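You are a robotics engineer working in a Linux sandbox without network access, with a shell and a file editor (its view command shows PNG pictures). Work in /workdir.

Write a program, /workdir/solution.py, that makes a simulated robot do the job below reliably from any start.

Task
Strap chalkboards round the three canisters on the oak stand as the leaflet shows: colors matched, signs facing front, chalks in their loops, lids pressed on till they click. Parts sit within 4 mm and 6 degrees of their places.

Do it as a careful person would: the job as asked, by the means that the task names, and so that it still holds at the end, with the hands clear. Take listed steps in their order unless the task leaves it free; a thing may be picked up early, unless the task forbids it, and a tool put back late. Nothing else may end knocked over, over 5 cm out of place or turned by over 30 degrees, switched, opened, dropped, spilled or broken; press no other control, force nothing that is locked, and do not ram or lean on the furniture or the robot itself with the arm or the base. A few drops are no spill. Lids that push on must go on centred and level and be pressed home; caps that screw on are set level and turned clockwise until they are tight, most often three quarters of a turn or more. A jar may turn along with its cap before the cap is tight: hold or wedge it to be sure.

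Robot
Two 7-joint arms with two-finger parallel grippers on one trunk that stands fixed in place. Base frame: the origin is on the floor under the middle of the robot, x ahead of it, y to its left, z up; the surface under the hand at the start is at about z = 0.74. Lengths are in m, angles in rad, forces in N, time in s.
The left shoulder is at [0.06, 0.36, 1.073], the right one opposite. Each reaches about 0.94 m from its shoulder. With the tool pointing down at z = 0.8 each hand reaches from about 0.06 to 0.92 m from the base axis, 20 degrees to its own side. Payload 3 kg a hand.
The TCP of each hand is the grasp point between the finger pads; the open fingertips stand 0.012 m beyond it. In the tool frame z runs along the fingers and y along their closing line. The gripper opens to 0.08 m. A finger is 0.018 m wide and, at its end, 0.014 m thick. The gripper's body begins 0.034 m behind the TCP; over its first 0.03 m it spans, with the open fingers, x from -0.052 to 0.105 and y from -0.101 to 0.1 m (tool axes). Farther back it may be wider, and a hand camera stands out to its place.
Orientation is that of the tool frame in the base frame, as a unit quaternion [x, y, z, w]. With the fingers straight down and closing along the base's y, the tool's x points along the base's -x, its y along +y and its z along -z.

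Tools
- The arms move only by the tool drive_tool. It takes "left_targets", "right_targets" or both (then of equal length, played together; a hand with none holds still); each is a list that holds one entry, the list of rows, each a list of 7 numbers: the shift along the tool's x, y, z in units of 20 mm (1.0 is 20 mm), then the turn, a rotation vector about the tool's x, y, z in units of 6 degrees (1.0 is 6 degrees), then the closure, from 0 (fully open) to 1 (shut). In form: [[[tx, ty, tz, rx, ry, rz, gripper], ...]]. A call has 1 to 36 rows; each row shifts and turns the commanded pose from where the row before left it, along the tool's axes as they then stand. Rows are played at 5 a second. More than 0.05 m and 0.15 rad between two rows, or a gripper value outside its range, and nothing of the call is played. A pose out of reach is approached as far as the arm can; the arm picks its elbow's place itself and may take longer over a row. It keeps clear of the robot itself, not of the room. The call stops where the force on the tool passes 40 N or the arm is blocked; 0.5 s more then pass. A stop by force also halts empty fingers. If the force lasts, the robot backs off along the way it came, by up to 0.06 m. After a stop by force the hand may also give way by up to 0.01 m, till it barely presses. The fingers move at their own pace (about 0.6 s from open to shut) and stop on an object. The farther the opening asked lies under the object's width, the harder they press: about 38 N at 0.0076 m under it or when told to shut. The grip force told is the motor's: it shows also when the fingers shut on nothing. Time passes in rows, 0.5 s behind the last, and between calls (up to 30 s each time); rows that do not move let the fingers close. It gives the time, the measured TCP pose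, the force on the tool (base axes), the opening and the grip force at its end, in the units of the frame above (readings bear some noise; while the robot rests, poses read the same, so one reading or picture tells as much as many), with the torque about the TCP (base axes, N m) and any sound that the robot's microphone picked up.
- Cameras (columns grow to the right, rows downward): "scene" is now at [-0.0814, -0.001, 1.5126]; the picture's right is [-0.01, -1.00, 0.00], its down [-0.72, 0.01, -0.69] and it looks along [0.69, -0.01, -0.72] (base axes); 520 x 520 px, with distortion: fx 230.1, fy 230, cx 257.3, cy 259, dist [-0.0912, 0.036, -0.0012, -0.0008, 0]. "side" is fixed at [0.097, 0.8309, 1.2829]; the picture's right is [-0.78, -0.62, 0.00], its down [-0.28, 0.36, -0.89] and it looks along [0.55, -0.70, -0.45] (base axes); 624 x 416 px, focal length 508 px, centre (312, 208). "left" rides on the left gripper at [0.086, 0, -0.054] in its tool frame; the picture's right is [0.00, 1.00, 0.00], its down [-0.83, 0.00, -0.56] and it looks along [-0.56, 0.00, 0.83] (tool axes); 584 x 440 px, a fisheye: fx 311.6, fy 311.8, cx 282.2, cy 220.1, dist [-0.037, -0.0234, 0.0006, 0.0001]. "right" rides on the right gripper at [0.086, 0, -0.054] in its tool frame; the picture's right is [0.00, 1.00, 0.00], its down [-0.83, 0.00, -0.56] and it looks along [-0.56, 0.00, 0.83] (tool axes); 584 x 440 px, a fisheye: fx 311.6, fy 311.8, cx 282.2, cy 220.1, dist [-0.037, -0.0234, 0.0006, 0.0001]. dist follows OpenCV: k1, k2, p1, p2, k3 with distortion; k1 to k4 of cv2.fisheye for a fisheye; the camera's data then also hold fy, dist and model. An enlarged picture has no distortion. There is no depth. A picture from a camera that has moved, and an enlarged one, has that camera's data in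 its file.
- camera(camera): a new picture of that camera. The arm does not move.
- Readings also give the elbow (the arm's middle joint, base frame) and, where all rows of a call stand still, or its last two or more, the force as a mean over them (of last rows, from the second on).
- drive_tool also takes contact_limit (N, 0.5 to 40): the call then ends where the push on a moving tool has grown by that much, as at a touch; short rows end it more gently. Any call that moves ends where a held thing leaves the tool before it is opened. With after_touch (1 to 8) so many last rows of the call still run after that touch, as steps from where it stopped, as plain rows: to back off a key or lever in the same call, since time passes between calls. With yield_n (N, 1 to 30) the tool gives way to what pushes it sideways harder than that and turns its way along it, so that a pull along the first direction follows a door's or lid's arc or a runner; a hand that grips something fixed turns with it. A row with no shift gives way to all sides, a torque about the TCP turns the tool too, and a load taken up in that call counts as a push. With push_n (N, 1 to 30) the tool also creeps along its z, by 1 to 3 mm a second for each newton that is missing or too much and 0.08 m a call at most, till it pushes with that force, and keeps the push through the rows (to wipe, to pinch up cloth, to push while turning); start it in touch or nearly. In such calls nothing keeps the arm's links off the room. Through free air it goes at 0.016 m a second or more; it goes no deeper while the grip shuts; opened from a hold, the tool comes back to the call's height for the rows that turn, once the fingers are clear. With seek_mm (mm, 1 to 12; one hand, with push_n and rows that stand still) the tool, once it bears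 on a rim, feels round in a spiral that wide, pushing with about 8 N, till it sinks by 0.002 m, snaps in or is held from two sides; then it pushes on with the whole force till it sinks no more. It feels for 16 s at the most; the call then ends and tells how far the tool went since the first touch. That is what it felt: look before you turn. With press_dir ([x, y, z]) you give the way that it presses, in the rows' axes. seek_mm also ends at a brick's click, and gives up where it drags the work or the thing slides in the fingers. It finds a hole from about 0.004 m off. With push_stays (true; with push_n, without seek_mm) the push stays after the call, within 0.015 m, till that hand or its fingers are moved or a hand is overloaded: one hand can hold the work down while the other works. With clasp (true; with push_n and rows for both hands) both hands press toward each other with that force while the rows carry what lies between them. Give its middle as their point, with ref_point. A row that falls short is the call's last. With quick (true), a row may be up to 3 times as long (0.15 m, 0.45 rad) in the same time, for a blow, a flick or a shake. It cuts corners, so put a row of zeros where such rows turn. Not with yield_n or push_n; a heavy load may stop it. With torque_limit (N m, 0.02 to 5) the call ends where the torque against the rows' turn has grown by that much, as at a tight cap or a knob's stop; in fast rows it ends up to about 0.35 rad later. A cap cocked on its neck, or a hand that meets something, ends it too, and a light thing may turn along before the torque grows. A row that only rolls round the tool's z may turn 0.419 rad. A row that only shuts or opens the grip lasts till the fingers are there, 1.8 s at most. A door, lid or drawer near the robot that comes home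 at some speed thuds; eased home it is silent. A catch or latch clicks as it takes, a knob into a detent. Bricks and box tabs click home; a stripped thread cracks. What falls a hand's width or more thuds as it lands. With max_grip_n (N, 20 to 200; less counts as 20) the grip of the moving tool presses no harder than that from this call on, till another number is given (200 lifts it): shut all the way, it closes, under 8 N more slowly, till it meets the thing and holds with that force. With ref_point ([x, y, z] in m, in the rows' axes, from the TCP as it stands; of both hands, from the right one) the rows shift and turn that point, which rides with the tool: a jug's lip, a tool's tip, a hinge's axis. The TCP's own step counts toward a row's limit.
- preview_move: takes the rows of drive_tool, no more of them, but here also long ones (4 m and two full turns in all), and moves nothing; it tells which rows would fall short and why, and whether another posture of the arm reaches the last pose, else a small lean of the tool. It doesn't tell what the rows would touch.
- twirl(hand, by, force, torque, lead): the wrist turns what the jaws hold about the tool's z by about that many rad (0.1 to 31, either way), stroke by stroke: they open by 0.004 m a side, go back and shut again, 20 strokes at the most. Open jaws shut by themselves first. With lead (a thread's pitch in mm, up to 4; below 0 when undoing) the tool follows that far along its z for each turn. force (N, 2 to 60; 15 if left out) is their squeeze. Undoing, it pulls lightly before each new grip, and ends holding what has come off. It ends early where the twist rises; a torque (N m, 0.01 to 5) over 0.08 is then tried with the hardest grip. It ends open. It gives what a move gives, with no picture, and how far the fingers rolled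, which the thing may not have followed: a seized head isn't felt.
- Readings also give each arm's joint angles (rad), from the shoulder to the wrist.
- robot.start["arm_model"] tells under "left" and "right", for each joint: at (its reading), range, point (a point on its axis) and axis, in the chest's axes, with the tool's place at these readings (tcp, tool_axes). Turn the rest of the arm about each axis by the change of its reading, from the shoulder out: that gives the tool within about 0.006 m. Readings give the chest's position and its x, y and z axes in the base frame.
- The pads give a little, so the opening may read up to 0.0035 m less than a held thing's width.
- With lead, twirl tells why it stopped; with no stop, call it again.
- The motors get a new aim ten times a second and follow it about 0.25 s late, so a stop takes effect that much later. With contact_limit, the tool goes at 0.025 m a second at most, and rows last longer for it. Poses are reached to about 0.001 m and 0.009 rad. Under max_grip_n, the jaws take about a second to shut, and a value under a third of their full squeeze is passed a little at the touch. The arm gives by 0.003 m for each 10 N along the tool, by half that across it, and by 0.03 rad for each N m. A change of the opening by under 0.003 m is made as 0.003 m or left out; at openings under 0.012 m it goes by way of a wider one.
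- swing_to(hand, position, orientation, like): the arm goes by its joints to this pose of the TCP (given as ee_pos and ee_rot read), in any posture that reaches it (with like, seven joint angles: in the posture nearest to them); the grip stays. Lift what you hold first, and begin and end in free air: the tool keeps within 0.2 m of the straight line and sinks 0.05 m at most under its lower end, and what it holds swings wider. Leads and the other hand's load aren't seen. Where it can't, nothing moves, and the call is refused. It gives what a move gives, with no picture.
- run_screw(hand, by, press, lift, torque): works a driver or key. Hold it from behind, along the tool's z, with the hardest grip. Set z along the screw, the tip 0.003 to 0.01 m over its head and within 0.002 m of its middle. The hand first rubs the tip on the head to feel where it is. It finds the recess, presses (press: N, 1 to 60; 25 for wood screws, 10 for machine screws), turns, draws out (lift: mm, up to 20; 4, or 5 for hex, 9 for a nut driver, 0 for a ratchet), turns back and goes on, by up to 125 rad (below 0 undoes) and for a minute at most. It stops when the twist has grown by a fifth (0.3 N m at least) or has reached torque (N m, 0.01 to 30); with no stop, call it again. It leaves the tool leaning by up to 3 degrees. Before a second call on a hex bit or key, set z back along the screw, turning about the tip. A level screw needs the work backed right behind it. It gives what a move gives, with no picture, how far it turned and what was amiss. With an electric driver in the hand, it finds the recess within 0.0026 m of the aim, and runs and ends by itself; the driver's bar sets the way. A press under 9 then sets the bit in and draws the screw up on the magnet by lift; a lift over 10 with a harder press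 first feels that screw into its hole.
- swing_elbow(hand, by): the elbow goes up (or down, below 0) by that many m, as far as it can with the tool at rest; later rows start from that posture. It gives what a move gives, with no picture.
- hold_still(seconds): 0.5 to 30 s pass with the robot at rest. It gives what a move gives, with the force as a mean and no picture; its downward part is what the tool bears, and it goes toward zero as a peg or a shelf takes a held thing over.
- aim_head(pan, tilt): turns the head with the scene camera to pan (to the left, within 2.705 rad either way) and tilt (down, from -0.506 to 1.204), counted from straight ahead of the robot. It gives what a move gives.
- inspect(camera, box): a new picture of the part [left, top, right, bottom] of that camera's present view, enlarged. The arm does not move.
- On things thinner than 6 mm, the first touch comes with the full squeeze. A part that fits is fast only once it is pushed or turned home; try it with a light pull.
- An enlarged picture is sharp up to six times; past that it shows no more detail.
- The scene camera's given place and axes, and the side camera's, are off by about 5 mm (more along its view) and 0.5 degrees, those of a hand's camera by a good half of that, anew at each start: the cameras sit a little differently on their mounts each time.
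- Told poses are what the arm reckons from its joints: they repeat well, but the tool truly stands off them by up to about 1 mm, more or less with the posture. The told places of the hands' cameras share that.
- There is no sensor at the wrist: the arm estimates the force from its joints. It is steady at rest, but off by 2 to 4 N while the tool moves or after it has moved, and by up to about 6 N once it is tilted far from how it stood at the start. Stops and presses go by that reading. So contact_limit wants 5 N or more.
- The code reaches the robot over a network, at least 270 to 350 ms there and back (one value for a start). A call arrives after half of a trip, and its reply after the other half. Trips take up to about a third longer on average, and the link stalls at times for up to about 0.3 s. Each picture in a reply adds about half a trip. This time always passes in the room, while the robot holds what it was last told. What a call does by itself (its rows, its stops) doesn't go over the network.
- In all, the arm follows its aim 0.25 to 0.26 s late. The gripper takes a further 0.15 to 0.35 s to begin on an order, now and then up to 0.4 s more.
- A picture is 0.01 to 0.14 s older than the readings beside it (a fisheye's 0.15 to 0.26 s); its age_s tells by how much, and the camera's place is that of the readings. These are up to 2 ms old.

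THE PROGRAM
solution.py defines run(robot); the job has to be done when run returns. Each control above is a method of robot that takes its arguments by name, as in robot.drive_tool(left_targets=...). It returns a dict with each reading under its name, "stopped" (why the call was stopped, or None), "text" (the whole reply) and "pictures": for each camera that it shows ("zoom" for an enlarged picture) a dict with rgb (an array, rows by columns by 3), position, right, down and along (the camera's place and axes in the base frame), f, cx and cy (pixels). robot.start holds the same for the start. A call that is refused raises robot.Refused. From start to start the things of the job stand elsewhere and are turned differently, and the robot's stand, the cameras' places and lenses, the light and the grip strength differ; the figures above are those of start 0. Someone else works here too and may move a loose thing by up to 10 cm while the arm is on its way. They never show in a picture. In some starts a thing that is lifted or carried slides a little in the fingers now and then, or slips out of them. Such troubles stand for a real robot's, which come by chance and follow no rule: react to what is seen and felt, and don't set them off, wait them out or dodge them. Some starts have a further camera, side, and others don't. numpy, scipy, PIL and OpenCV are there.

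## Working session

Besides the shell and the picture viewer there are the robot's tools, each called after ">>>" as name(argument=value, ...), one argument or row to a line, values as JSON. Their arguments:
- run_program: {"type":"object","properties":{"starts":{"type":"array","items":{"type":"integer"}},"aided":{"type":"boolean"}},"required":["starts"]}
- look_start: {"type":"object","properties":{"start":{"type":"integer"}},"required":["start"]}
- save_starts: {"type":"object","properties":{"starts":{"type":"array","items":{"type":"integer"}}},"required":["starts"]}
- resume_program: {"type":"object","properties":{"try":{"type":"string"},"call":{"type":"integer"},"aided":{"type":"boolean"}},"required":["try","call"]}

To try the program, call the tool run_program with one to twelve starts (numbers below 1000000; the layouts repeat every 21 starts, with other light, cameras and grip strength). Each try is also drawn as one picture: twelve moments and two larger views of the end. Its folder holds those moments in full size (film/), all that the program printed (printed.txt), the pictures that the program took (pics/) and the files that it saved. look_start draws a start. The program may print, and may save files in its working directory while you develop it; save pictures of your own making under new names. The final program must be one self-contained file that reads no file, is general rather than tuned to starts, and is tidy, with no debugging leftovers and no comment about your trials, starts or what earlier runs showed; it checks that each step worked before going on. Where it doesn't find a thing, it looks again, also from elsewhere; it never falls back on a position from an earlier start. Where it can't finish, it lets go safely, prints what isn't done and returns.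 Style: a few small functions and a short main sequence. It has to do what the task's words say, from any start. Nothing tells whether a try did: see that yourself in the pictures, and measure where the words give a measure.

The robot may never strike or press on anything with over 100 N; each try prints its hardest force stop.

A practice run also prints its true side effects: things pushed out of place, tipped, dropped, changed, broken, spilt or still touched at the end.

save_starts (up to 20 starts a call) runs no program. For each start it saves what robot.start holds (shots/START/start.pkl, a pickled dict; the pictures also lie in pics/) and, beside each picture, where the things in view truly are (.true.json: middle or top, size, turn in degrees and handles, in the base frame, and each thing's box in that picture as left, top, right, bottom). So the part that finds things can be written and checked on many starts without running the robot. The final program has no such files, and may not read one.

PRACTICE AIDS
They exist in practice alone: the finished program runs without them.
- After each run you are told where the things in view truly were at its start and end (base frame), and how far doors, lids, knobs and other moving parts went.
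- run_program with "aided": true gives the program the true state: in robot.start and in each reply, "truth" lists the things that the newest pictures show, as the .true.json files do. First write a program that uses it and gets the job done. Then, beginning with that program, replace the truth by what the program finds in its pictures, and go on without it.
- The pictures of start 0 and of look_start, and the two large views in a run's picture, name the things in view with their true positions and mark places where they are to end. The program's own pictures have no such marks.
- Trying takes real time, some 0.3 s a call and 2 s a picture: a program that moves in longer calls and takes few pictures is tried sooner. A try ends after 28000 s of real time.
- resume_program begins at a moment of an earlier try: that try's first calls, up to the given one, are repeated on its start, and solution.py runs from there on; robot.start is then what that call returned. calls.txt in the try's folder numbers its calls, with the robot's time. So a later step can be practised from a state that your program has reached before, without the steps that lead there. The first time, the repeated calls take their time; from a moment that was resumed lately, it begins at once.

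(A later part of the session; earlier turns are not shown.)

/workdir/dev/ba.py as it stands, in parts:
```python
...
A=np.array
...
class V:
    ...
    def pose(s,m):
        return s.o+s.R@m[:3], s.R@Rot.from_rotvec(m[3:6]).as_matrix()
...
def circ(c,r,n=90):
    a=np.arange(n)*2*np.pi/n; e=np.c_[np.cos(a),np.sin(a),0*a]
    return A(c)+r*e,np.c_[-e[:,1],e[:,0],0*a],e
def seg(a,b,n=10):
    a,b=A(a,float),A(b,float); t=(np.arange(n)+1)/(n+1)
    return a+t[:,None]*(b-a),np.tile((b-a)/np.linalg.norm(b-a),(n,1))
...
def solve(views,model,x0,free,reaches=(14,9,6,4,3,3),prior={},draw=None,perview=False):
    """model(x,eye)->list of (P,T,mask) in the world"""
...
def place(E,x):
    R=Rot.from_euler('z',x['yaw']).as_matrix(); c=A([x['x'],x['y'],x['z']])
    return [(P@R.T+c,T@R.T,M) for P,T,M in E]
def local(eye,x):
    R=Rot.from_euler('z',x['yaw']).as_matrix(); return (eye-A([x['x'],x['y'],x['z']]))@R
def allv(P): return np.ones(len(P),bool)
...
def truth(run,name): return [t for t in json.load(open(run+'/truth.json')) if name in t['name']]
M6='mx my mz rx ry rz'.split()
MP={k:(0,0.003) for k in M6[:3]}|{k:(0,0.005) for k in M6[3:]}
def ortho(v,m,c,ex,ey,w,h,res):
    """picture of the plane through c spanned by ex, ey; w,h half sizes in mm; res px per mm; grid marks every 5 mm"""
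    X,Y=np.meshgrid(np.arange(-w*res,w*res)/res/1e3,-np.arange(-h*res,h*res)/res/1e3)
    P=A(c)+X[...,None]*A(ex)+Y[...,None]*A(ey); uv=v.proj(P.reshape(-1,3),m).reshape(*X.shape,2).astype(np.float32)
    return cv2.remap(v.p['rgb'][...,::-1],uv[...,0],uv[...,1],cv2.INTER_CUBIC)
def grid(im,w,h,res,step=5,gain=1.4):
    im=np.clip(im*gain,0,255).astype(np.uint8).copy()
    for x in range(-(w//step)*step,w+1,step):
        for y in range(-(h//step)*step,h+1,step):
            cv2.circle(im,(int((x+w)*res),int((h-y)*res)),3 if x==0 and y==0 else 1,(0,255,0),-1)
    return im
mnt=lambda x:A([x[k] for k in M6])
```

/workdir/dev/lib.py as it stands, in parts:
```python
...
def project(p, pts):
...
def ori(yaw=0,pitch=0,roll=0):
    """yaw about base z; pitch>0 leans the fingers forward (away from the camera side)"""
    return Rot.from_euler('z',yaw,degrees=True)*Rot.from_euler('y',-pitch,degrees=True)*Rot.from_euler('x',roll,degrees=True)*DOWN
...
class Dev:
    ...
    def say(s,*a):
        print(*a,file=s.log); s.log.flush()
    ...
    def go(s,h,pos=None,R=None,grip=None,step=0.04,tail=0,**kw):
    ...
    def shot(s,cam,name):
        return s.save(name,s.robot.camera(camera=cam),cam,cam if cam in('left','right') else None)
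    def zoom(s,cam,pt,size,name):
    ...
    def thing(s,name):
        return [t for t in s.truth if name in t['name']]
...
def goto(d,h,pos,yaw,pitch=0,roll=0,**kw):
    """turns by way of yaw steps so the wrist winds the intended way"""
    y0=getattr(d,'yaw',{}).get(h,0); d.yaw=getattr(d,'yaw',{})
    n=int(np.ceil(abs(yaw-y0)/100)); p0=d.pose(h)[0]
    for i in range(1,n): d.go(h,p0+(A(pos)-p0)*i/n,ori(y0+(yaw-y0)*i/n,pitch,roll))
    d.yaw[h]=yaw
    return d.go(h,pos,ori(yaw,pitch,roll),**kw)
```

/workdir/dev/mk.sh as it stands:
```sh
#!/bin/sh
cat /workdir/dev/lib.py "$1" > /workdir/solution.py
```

View /tmp/a.png

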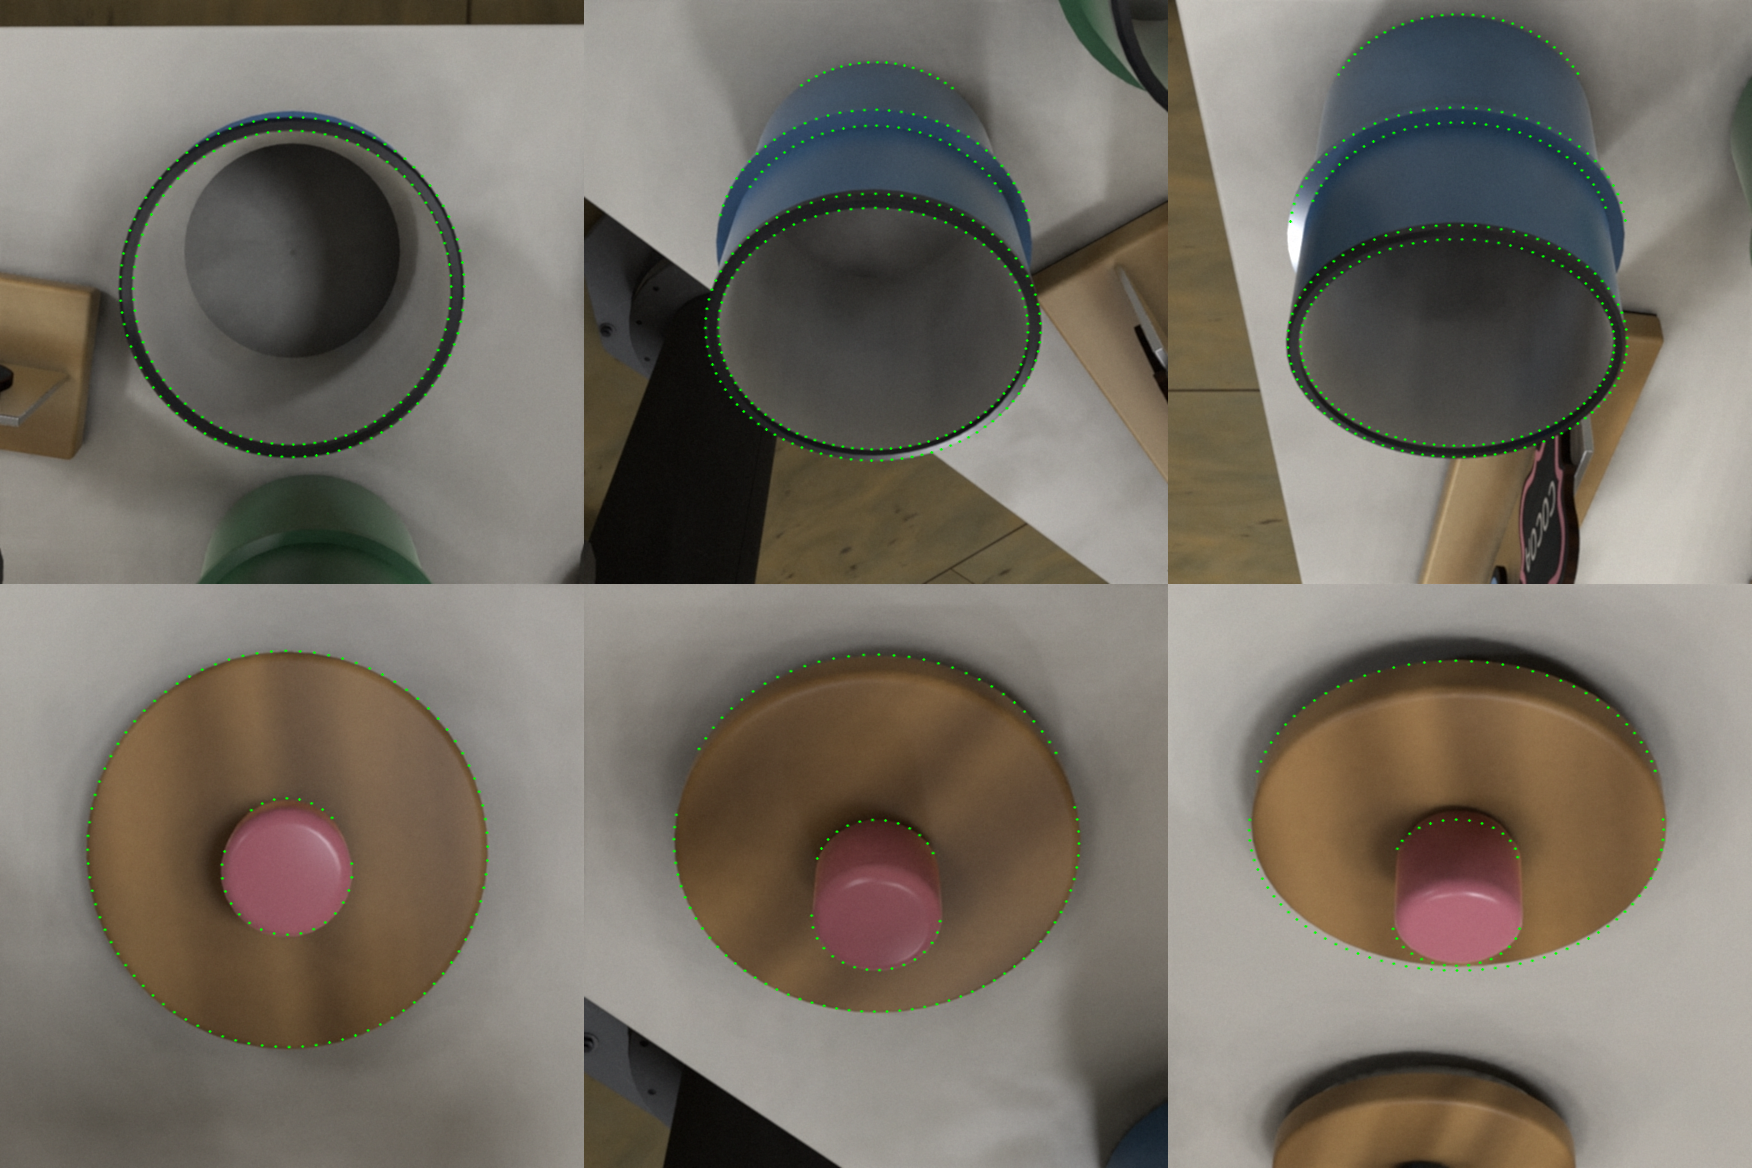

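```bash
cd /workdir/dev; cat > ba3.py <<'E'
from ba import *
mounts=pickle.load(open('mounts.pkl','rb'))
def can2(x,eye):
    e=local(eye,x); E=[]
    for r,z,sg in((x['r1'],0,-1),(x['r2'],x['z2'],1),(x['r3'],x['z3'],1),(x['r4'],x['z4'],-1)):
        P,T,N=circ([0,0,z],r); d=((e-P)*N).sum(1); E.append((P,T,sg*d>0))
    P,T,N=circ([0,0,-x['hb']],x['rb']); d=((e-P)*N).sum(1); E.append((P,T,d>0.0))
    P,T,N=circ([0,0,-x['h']],x['rw']); d=((e-P)*N).sum(1); E.append((P,T,d>0.05))
    return place(E,x)
def stand(x,eye):
    e=local(eye,x); E=[]
    for r,z in((x['r'],0),):
        P,T,N=circ([x['px'],x['py'],z],r); E.append((P,T,allv(P)))
    P,T,N=circ([x['px'],x['py'],-x['dp']],x['r2']); E.append((P,T,((e-P)*N).sum(1)<-0.04))
    L,W=.186,.06
    P,T=seg([0.06,-W,0],[L,-W,0],30); E.append((P,T,allv(P)))
    P,T=seg([L,-W,0],[L,W-.01,0],30); E.append((P,T,allv(P)))
    P,T=seg([0.06,-W,-x['h']],[L,-W,-x['h']],30); E.append((P,T,allv(P)&(e[1]<-W-.02)))
    P,T=seg([L,-W,-x['h']],[L,W,-x['h']],30); E.append((P,T,allv(P)&(e[0]>L+.02)))
    P,T=seg([0.06,x['w2'],x['hr']],[L,x['w2'],x['hr']],30); E.append((P,T,allv(P)))
    P,T=seg([0.06,x['w1'],x['hr']],[L,x['w1'],x['hr']],30); E.append((P,T,allv(P)))
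    return place(E,x)
for run in ('/workdir/runs/006_start6','/workdir/runs/006_start12'):
    views=[V(f) for f in sorted(glob.glob(run+'/left_can_*.pkl'))]
    x=mounts[run,'left']; x={k:x[k] for k in M6+['x','y','yaw']}|dict(z=.8298,r1=.0397,r2=.04,z2=-.0025,r3=.0372,z3=0,r4=.037,z4=-.002,rb=.0443,hb=.039,h=.089,rw=.0398)
    x=solve(views,can2,x,[k for k in x if k!='yaw'],(5,4,3,3,2),MP)
    mounts[run,'left']=x
    t=truth(run,'stand')[0]; c=t['centre']; print(t)
    m=mounts[run,'right']; views=[V(f) for f in sorted(glob.glob(run+'/right_pocket_*.pkl'))]
    x={k:m[k] for k in M6}|dict(x=c[0],y=c[1],z=.758,yaw=np.radians(t['yaw']),r=.042,r2=.041,px=.115,py=-.003,dp=.008,h=.018,w2=.06,w1=.05,hr=.018)
    x=solve(views,stand,x,[k for k in x if k not in M6],(16,12,10,8,6,5,4,3,3),draw=[0,1,3])
pickle.dump(mounts,open('mounts.pkl','wb'))
top=cv2.imread('/tmp/a.png')
run='/workdir/runs/006_start6'; x=mounts[run,'right']; m=mnt(x); R=Rot.from_euler('z',x['yaw']).as_matrix(); c=A([x['x'],x['y'],x['z']])
ims=[]
for i,off in((1,[0,-.05,0]),(6,[0,-.05,0]),(1,[.0526,0,0])):
    v=V(run+f'/right_strap_{i}.pkl'); ims.append(cv2.resize(grid(ortho(v,m,c+R@off,R[:,0],R[:,1],15,15,20),15,15,20,gain=2),(584,584)))
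cv2.imwrite('/tmp/a.png',np.vstack([top,np.hstack(ims)]))
E
time python3 ba3.py
```

```text
median px 0.239 n 2199
{'mx': -1.51, 'my': 2.0, 'mz': 0.92, 'rx': 0.2, 'ry': -0.0, 'rz': 0.11, 'x': 535.98, 'y': 186.02, 'z': 828.78, 'r1': 40.04, 'r2': 39.88, 'z2': -2.28, 'r3': 37.28, 'z3': 1.07, 'r4': 37.11, 'z4': -1.0, 'rb': 44.1, 'hb': 37.77, 'h': 89.34, 'rw': 39.78}
{'name': 'oak stand', 'centre': [0.722, -0.084, 0.758], 'size': [0.372, 0.12, 0.036], 'yaw': -103.0, 'tilt': 0, 'foot_top_z': [0.74, 0.776]}
median px 0.291 n 1582
{'x': 722.38, 'y': -85.83, 'z': 757.47, 'yaw': -103.22, 'r': 40.97, 'r2': 41.01, 'px': 115.63, 'py': -3.35, 'dp': 0.13, 'h': 15.83, 'w2': 60.57, 'w1': 52.91, 'hr': 17.49}
median px 0.407 n 2023
{'mx': -0.37, 'my': 2.41, 'mz': 1.19, 'rx': -0.08, 'ry': 0.15, 'rz': 0.07, 'x': 524.59, 'y': 236.85, 'z': 828.79, 'r1': 39.87, 'r2': 39.59, 'z2': -2.28, 'r3': 37.1, 'z3': 1.21, 'r4': 37.04, 'z4': -1.03, 'rb': 43.92, 'hb': 37.31, 'h': 87.08, 'rw': 40.19}
{'name': 'oak stand', 'centre': [0.724, -0.03, 0.758], 'size': [0.372, 0.12, 0.036], 'yaw': -90.0, 'tilt': 0, 'foot_top_z': [0.74, 0.776]}
median px 0.385 n 1335
{'x': 723.85, 'y': -30.81, 'z': 757.34, 'yaw': -90.0, 'r': 40.88, 'r2': 40.86, 'px': 115.62, 'py': -4.17, 'dp': 0.09, 'h': 16.89, 'w2': 59.94, 'w1': 52.06, 'hr': 17.1}
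real	0m8.150s
user	0m15.022s
sys	0m0.079s
```

View /tmp/a.png

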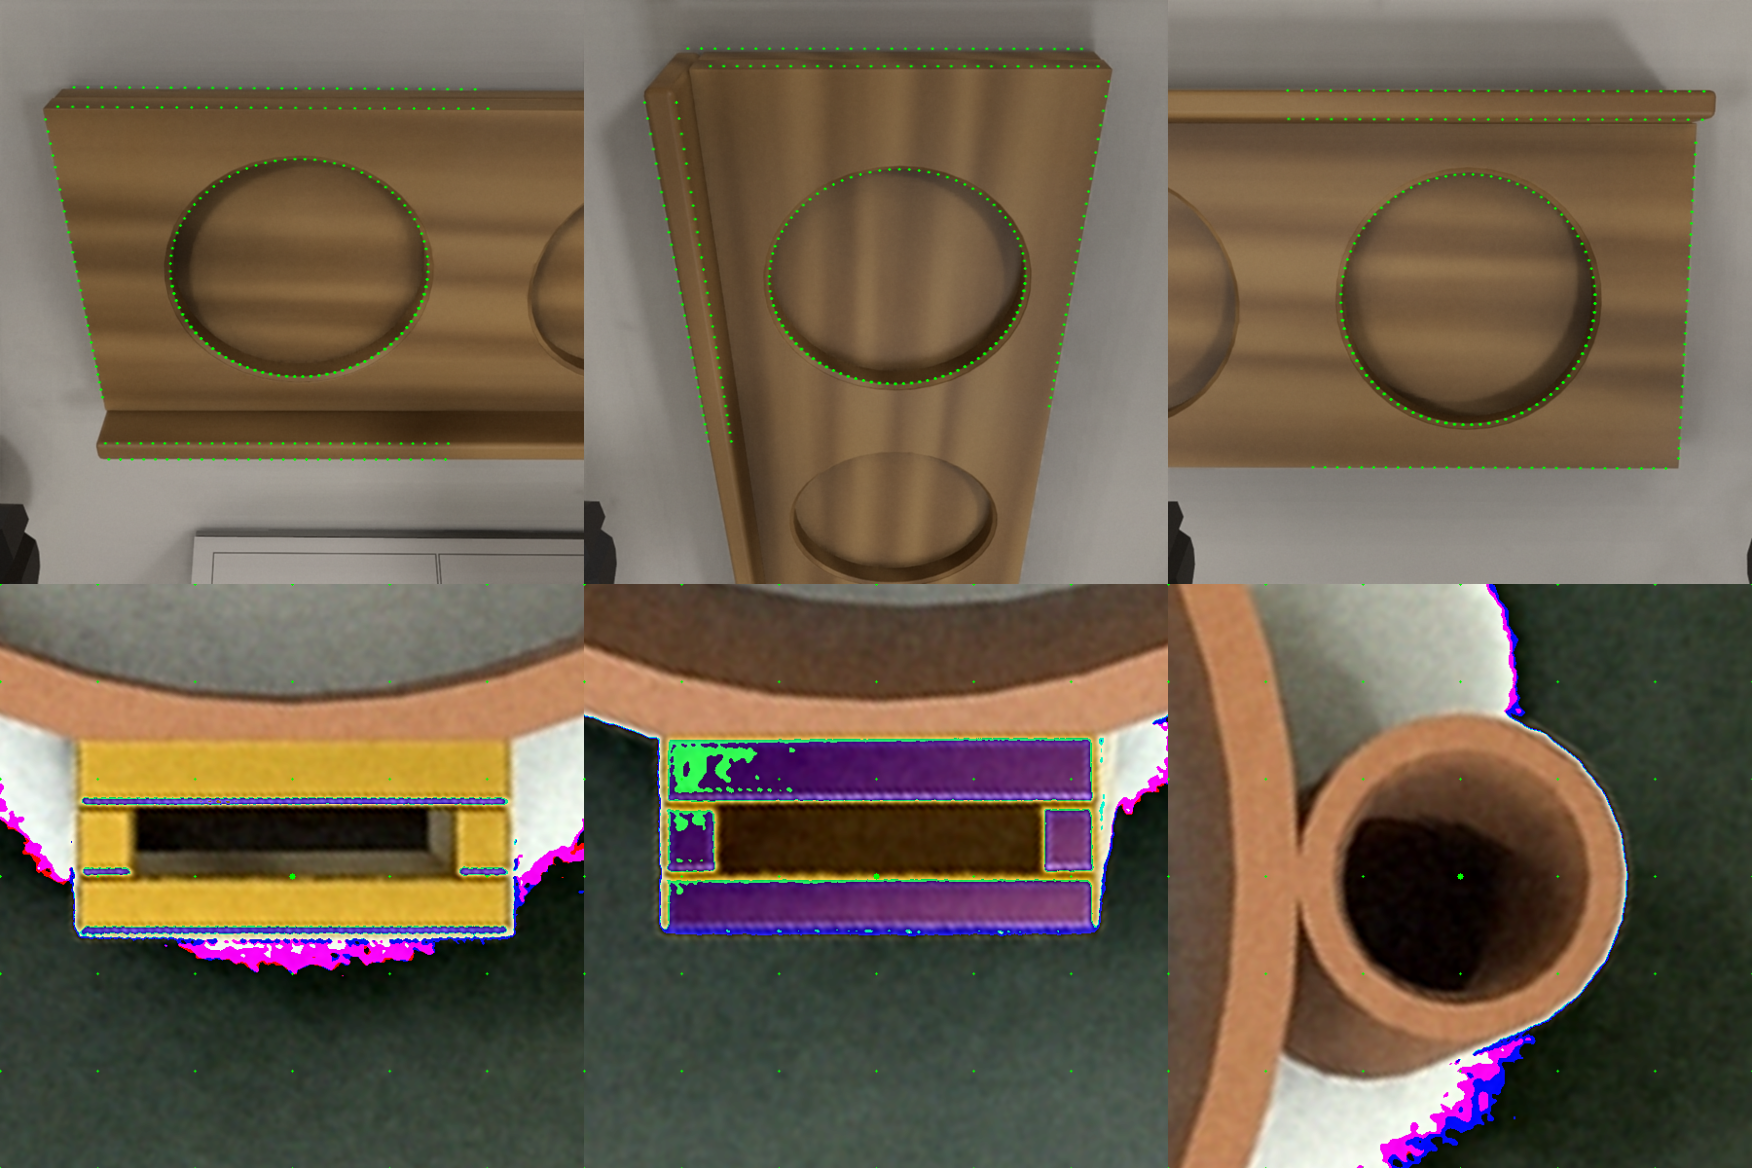

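```bash
cd /workdir/dev; sed -i 's/np.clip(im\*gain,0,255)/np.clip(im.astype(float)*gain,0,255)/' ba.py
cat > ba4.py <<'E'
from ba import *
mounts=pickle.load(open('mounts.pkl','rb'))
run='/workdir/runs/006_start6'; m=mnt(mounts[run,'right'])
t=truth(run,'green bordered')[0]; print(t)
c=A(t['centre'],float); R=Rot.from_euler('z',t['yaw'],degrees=True).as_matrix()
vs={i:V(run+f'/right_board_{i}.pkl') for i in range(8)}
def board(x,eye):
    e=local(eye,x); E=[]
    w=x['w']; y1=x['yb']; zt=x['zt']; zb=x['zb']
    for p,q in(((-w,0,zt),(-w,y1,zt)),((w,0,zt),(w,y1,zt)),((-w,y1,zt),(w,y1,zt))):
        P,T=seg(p,q,8); E.append((P,T,allv(P)))
    for p,q in(((-w,y1,zb),(-w,y1,zt)),((w,y1,zb),(w,y1,zt)),((-w,y1,zb),(w,y1,zb))):
        P,T=seg(p,q,8); E.append((P,T,allv(P)&(e[1]>0.03)))
    return place(E,x)
ims=[]
ims.append(grid(ortho(vs[0],m,c-R[:,1]*.005,R[:,0],[0,0,1],40,40,8),40,40,8,gain=2))
ims.append(grid(ortho(vs[5],m,c+R[:,1]*.005,R[:,0],[0,0,1],40,40,8),40,40,8,gain=2))
ims.append(grid(ortho(vs[4],m,c+R[:,1]*.005,R[:,0],[0,0,1],40,40,8),40,40,8,gain=2))
r2=[]
for i in (1,3,2):
    r2.append(grid(ortho(vs[i],m,c+[0,0,.004],R[:,0],R[:,1],16,16,20),16,16,20,gain=1.5))
cv2.imwrite('/tmp/a.png',np.vstack([np.hstack(ims),np.hstack(r2)]))
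for i in vs: print(i,np.round((vs[i].pose(m)[0]-c)@R*1e3))
E
python3 ba4.py
```

```text
{'name': 'green bordered chalkboard', 'centre': [0.5, -0.142, 0.8], 'size': [0.069, 0.01, 0.069], 'yaw': -90.0, 'tilt': 1, 'foot_top_z': [0.766, 0.834]}
0 [   2. -229.  112.]
1 [  3. -32. 204.]
2 [101. -56. 171.]
3 [116.   3. 172.]
4 [ 99.  60. 170.]
5 [ -1. 156. 137.]
6 [194.   3. 168.]
7 [-107.  -41.  170.]
```

View /tmp/a.png

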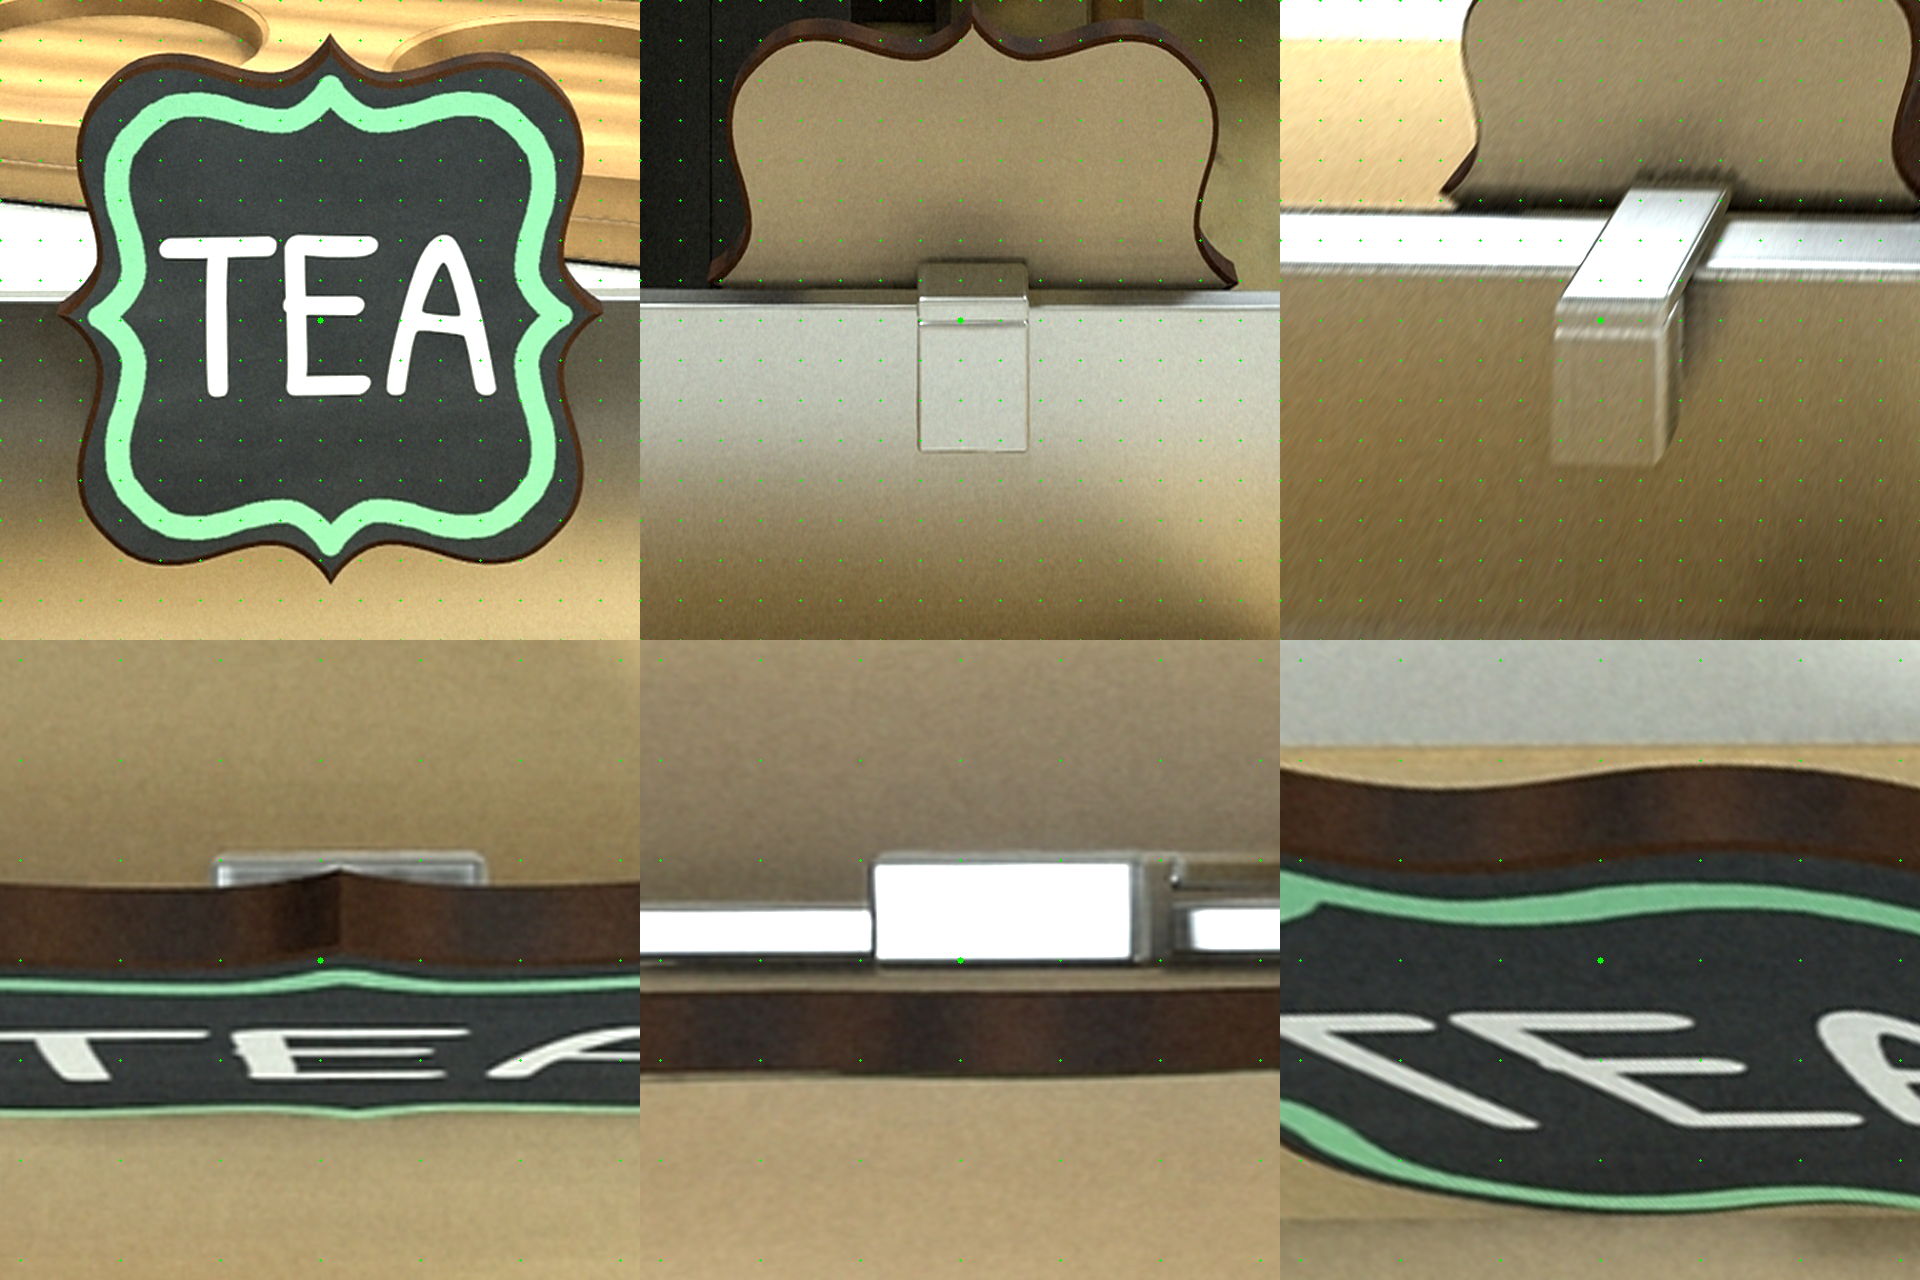

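```bash
cd /workdir/dev
cat > col.py <<'E'
import sys; sys.path.insert(0,'.')
import numpy as np,cv2,pickle
from lib import project,A
from layouts import truth
out={}
L=[]
for s in range(20):
    d=pickle.load(open(f'../shots/{s}/start.pkl','rb')); T=truth(s)
    st=[t for t in T if 'stand' in t['name']][0]
    # leaflet crop from side camera
    p=d['pictures']['side']; u=project(p,A(st['centre'])+[0.27,0,0.12])[0].astype(int)
    im=cv2.copyMakeBorder(p['rgb'],150,150,150,150,0)[u[1]+150-95:u[1]+150+95,u[0]+150-110:u[0]+150+110]
    L.append(cv2.resize(im,None,fx=1.6,fy=1.6,interpolation=cv2.INTER_CUBIC))
    for cam in('left','right','side'):
        p=d['pictures'][cam]; im=p['rgb'].astype(float); H,W=im.shape[:2]
        def samp(P):
            u=np.round(project(p,P)).astype(int); ok=(u[:,0]>30)&(u[:,0]<W-30)&(u[:,1]>5)&(u[:,1]<(H-5 if cam=='side' else 290))
            return im[u[ok,1],u[ok,0]]
        g=np.stack(np.meshgrid(np.arange(.55,.9,.01),np.arange(-.5,.4,.01),[.74]),-1).reshape(-1,3)
        c=samp(g); sat=np.ptp(c,axis=1)/(c.max(1)+1); c=c[sat<0.3]; white=np.median(c[c.sum(1)>np.median(c.sum(1))],0)
        out.setdefault('white',[]).append(white/white[1]*100); out.setdefault('level',[]).append(white)
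        for t in T:
            c=A(t['centre']); n=t['name']; e=A(p['position'])-c; e[2]=0; e/=np.linalg.norm(e); f=A([-e[1],e[0],0])
            a=np.radians(t['yaw']); ux=A([np.cos(a),np.sin(a),0]); uy=A([-ux[1],ux[0],0])
            k=np.linspace(-1,1,7)[:,None]
            if 'canister' in n: P=c+e*.04+f*k*.02+[0,0,.02]; n=n.split()[0]
            elif 'stand' in n: P=c+ux*k*.15; n='oak'
            elif 'lid' in n: P=c+e*.026+f*k*.012-[0,0,.003]; n='lidwood'
            elif 'strap' in n:
                c=c-ux*.0085+uy*.0045; P=c-e*.041+f*k*.006; v=samp(P)
                if len(v)>3: out.setdefault('leather',[]).append(np.median(v,0)/white*100)
                P=c-uy*.05+k*ux*.004+[0,0,.005]; n='brass'
            elif 'yellow' in n: P=c+[0,0,.022]+k*A([0,0,.004]); n='chalk'
            elif 'blue bord' in n: P=c-uy*.015+k*ux*.1-[0,0,.048]; n='pine'
            else: continue
            v=samp(P)
            if len(v)>3: out.setdefault(n,[]).append(np.median(v,0)/white*100)
for n,v in out.items():
    v=A(v); h=cv2.cvtColor((v/100).astype(np.float32)[None],cv2.COLOR_RGB2HSV)[0]
    hh=(h[:,0]+60)%360-60
    print(n,len(v),'H',np.percentile(hh,[10,25,50,75,90]).round(),'S',np.percentile(h[:,1],[10,50,90]).round(2),'V',np.percentile(h[:,2],[10,50,90]).round(2))
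cv2.imwrite('/tmp/a.png',np.vstack([np.hstack(L[i:i+5]) for i in range(0,20,5)])[...,::-1])
E
python3 col.py
```

```text
white 60 H [33. 37. 40. 48. 56.] S [0.05 0.1  0.16] V [1.01 1.03 1.06]
level 60 H [33. 37. 40. 48. 56.] S [0.05 0.1  0.16] V [1.5  1.76 1.91]
pine 60 H [33. 34. 35. 37. 37.] S [0.36 0.42 0.45] V [0.56 0.67 0.79]
blue 46 H [212. 213. 214. 215. 216.] S [0.14 0.49 0.56] V [0.44 0.54 0.68]
lidwood 127 H [30. 32. 33. 34. 36.] S [0.33 0.45 0.5 ] V [0.54 0.7  0.81]
green 56 H [125. 130. 136. 139. 141.] S [0.25 0.33 0.36] V [0.33 0.41 0.5 ]
oak 50 H [30. 32. 33. 34. 35.] S [0.43 0.49 0.52] V [0.58 0.71 0.82]
brass 111 H [35. 38. 40. 42. 42.] S [0.4  0.7  0.85] V [0.36 0.6  0.77]
chalk 120 H [48. 50. 52. 54. 54.] S [0.31 0.36 0.42] V [0.7  0.92 1.13]
leather 99 H [20. 22. 23. 24. 27.] S [0.5  0.59 0.66] V [0.21 0.26 0.34]
pink 38 H [-13. -11. -10.  -7.  -5.] S [0.39 0.41 0.43] V [0.51 0.6  0.72]
```

View /tmp/a.png

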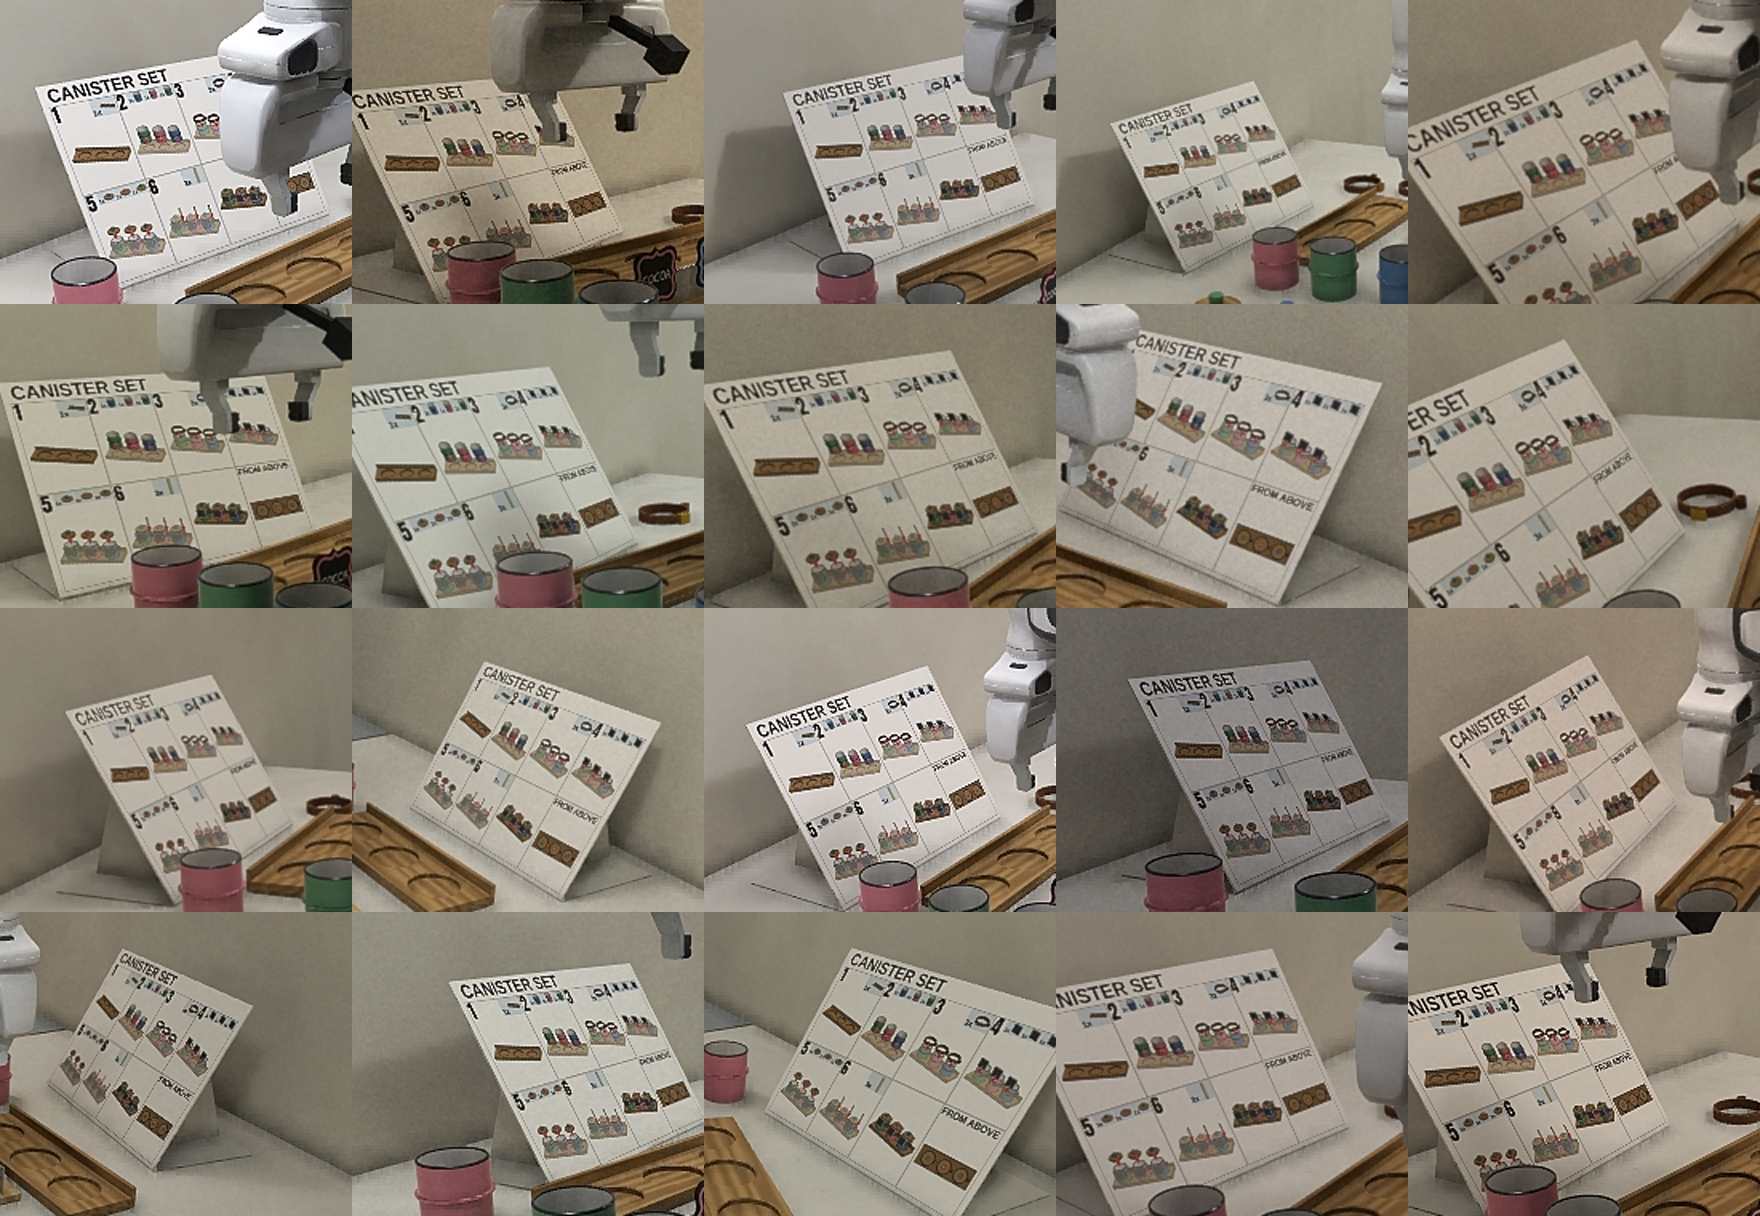

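```bash
cd /workdir
cat > dev/e4.py <<'E'
def run(robot):
    d=Dev(robot); json.dump(d.truth,open('truth.json','w'))
    def tr(name):
        r=robot.camera(camera='side'); d.say('   truth',[(t['name'],t['centre'],t['yaw'],t['tilt']) for t in r['truth'] if name in t['name']])
    def hand(h,name,pt,size):
        d.zoom(h,pt,size,name)
    d.go('right',[0.3,-0.7,1.1]); h='left'
    d.go(h,[0.3,0.7,1.1])
    robot.aim_head(pan=-0.05,tilt=0.75); d.lens['scene']=d.shot('scene','scene')
    d.zoom('scene',[0.72,0.2,.76],0.75,'scene_l'); d.zoom('scene',[0.72,-0.35,.76],0.75,'scene_r')
    # lid on the blue canister
    l=A([.53777,.34465,.7675]); c=A([.53598,.18602,.83])
    goto(d,h,l+[0,0,.15],0); d.go(h,l+[0,0,.02],grip=0.45); d.go(h,l+[0,0,.001],step=0.005); d.go(h,grip=1,tail=4)
    d.go(h,l+[0,0,.12]); d.go(h,c+[0,0,.0275+.02],tail=1); hand(h,'lid_hover',c,0.13); d.zoom('side',c+[0,0,.02],0.14,'lid_side')
    d.go(h,c+[0,0,.0275+.002],step=0.005); 
    d.go(h,c+[0,0,.0275-.012],step=0.001,contact_limit=6); d.zoom('side',c+[0,0,.02],0.14,'lid_side2'); tr('pink knob')
    for i in range(5):
        d.go(h,d.pose(h)[0]-[0,0,.002],step=0.001,tail=2)
    d.go(h,push_n=30,tail=8)
    tr('pink knob'); d.go(h,grip=0.45,tail=3); d.go(h,l+[0,0,.2]); tr('pink knob')
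    # canister by its wall
    c=A(d.thing('green enamel')[0]['centre'])+[0.001,0,0]; g=c+[0,.0385,.045-.008]
    d.go(h,g+[0,0,.12],ori(0,15),grip=0.7); d.go(h,g+[0,0,.025]); hand(h,'can_pre',c+[0,0,.045],0.16); d.go(h,g,step=.005,contact_limit=8); d.go(h,grip=1,tail=4); tr('green enamel')
    d.go(h,g+[0,0,.12],tail=3); tr('green enamel')
    s=d.thing('stand')[0]; Rs=Rot.from_euler('z',s['yaw'],degrees=True); pk=A(s['centre'])+Rs.apply([-.116,-.004,0])
    q=pk+[0.001,.0385,.082-.008]
    d.go(h,q+[0,0,.12]); d.go(h,q+[0,0,.025],tail=1); hand(h,'can_hover',pk+[0,0,.06],0.2); d.shot(h,'can_hover_f'); tr('green enamel')
    d.go(h,q+[0,0,.01],step=.005); d.go(h,q-[0,0,.005],step=.002,contact_limit=6); tr('green enamel'); d.go(h,grip=0.8,tail=3); d.go(h,q+[0,0,.12]); tr('green enamel')
    d.go(h,[0.3,0.7,1.1],ori())
    # strap by its buckle
    h='right'; Rs=Rot.from_euler('z',-58,degrees=True); g=A([.58384,-.49978,.754])+Rs.apply([0,-.053,0])
    goto(d,h,g+[0,0,.2],0,grip=0.55); goto(d,h,g+[0,0,.1],212-360+360-0,0) if False else None
    goto(d,h,g+[0,0,.1],32,0); d.go(h,g+[0,0,.02]); d.go(h,g,step=.005,contact_limit=8); d.go(h,grip=1,tail=4); d.go(h,g+[0,0,.2]); tr('strap')
    cc=A([t for t in robot.camera(camera='side')['truth'] if 'green enamel' in t['name']][0]['centre'])+[0,0,.045]
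    g2=cc+Rot.from_euler('z',-103,degrees=True).apply([0,-.053,.014+.015])
    d.go(h,g2+[0,0,.08],ori(-13)); d.go(h,g2,tail=1); d.shot(h,'strap_hover_f'); hand(h,'strap_hover',cc+[-.02,0,0],0.13); d.zoom('side',cc,0.2,'strap_side')
    d.go(h,g2-[0,0,.012],step=.004);  d.go(h,g2-[0,0,.06],step=.002,contact_limit=6); tr('strap'); d.zoom('side',cc,0.2,'strap_side2'); d.go(h,grip=0.6,tail=3); d.go(h,g2+[0,0,.1]); tr('strap')
    # board by its faces
    b=A(d.thing('green bord')[0]['centre'])+[-.003,-.001,0]; g=b+[0,0,.0315]
    goto(d,h,g+[0,0,.1],90,grip=0.75); d.go(h,g+[0,0,.02]); d.go(h,g,step=.005,contact_limit=8); d.go(h,grip=1,tail=4); tr('green bord'); d.go(h,g+[0,0,.03],step=.005); d.go(h,g+[0,0,.1]); tr('green bord')
    g2=cc+Rot.from_euler('z',-103,degrees=True).apply([0,-.0555,-.02+.0315+.045])
    d.go(h,g2+[0,0,.04],ori(77)); d.go(h,g2,tail=1); d.shot(h,'board_hover_f'); hand(h,'board_hover',g2-[0,0,.04],0.12); d.zoom('side',g2,0.2,'board_side'); d.zoom('scene',g2,0.2,'board_scene')
    d.go(h,g2+[0,0,.04]); d.go(h,g+[0,0,.1],ori(90)); d.go(h,g+[0,0,.022]); d.go(h,g,step=.002,contact_limit=6); d.go(h,grip=.75,tail=3); d.go(h,g+[0,0,.1])
    # stand by its rail
    Rs=Rot.from_euler('z',s['yaw'],degrees=True); g=A(s['centre'])+Rs.apply([0.03,.056,.013])
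    d.go(h,g+[0,0,.15],ori(77),grip=0.75); d.go(h,g+[0,0,.02]); d.go(h,g,step=.005,contact_limit=8); d.go(h,grip=1,tail=4); d.go(h,g+[0,0,.008],step=.002,tail=3); tr('stand')
    d.go(h,g+[-.06,-.02,.001],step=.005); d.go(h,grip=.75,tail=3); d.go(h,g+[-.06,-.02,.15]); tr('stand')
E
dev/mk.sh dev/e4.py
```

```text
(no output)
```

>>> run_program(
  starts=[6],
  aided=true,
)

```text
start 6: the program ran to its end; ended at 176 s after 98 calls; force stops 2, the hardest at 58 N; side effects: none; picture: runs/007_start6/film.png
truly, at the start (base frame, m): oak stand middle [0.722, -0.084, 0.758], turned -103.0 degrees; green enamel canister middle [0.657, 0.197, 0.785], turned -95.0 degrees; leather strap middle [0.905, -0.341, 0.749], turned -106.0 degrees; green bordered chalkboard middle [0.5, -0.142, 0.8], turned -90.0 degrees; yellow chalk middle [0.513, -0.239, 0.776], turned -83.0 degrees; pink enamel canister middle [0.771, 0.19, 0.785], turned -88.0 degrees; leather strap middle [0.736, -0.423, 0.749], turned -111.0 degrees; pink bordered chalkboard middle [0.499, 0.068, 0.8], turned -90.0 degrees; yellow chalk middle [0.517, -0.279, 0.776], turned -83.0 degrees; blue enamel canister middle [0.535, 0.186, 0.785], turned -90.0 degrees; leather strap middle [0.584, -0.508, 0.749], turned -58.0 degrees; blue bordered chalkboard middle [0.499, -0.037, 0.8], turned -90.0 degrees; yellow chalk middle [0.522, -0.319, 0.776], turned -83.0 degrees; green knobbed lid middle [0.835, 0.321, 0.758], turned -31.0 degrees; pink knobbed lid middle [0.537, 0.345, 0.758], turned 0.0 degrees; blue knobbed lid middle [0.665, 0.316, 0.758], turned -24.0 degrees
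truly, at the end (base frame, m): oak stand middle [0.661, -0.105, 0.758], turned -103.0 degrees; green enamel canister middle [0.656, 0.196, 0.785], turned -97.0 degrees; leather strap middle [0.905, -0.341, 0.749], turned -106.0 degrees; green bordered chalkboard middle [0.5, -0.142, 0.8], turned -89.0 degrees; yellow chalk middle [0.513, -0.239, 0.776], turned -83.0 degrees; pink enamel canister middle [0.776, 0.183, 0.785], turned -90.0 degrees; leather strap middle [0.736, -0.423, 0.749], turned -111.0 degrees; pink bordered chalkboard middle [0.499, 0.068, 0.8], turned -90.0 degrees; yellow chalk middle [0.517, -0.279, 0.776], turned -83.0 degrees; blue enamel canister middle [0.786, 0.269, 0.785], turned -92.0 degrees; leather strap middle [0.65, 0.19, 0.801], turned -102.0 degrees; blue bordered chalkboard middle [0.499, -0.037, 0.8], turned -90.0 degrees; yellow chalk middle [0.522, -0.319, 0.776], turned -83.0 degrees; green knobbed lid middle [0.836, 0.322, 0.758], turned -31.0 degrees; pink knobbed lid middle [0.591, 0.402, 0.758], turned 1.0 degrees; blue knobbed lid middle [0.665, 0.316, 0.758], turned -24.0 degrees
```

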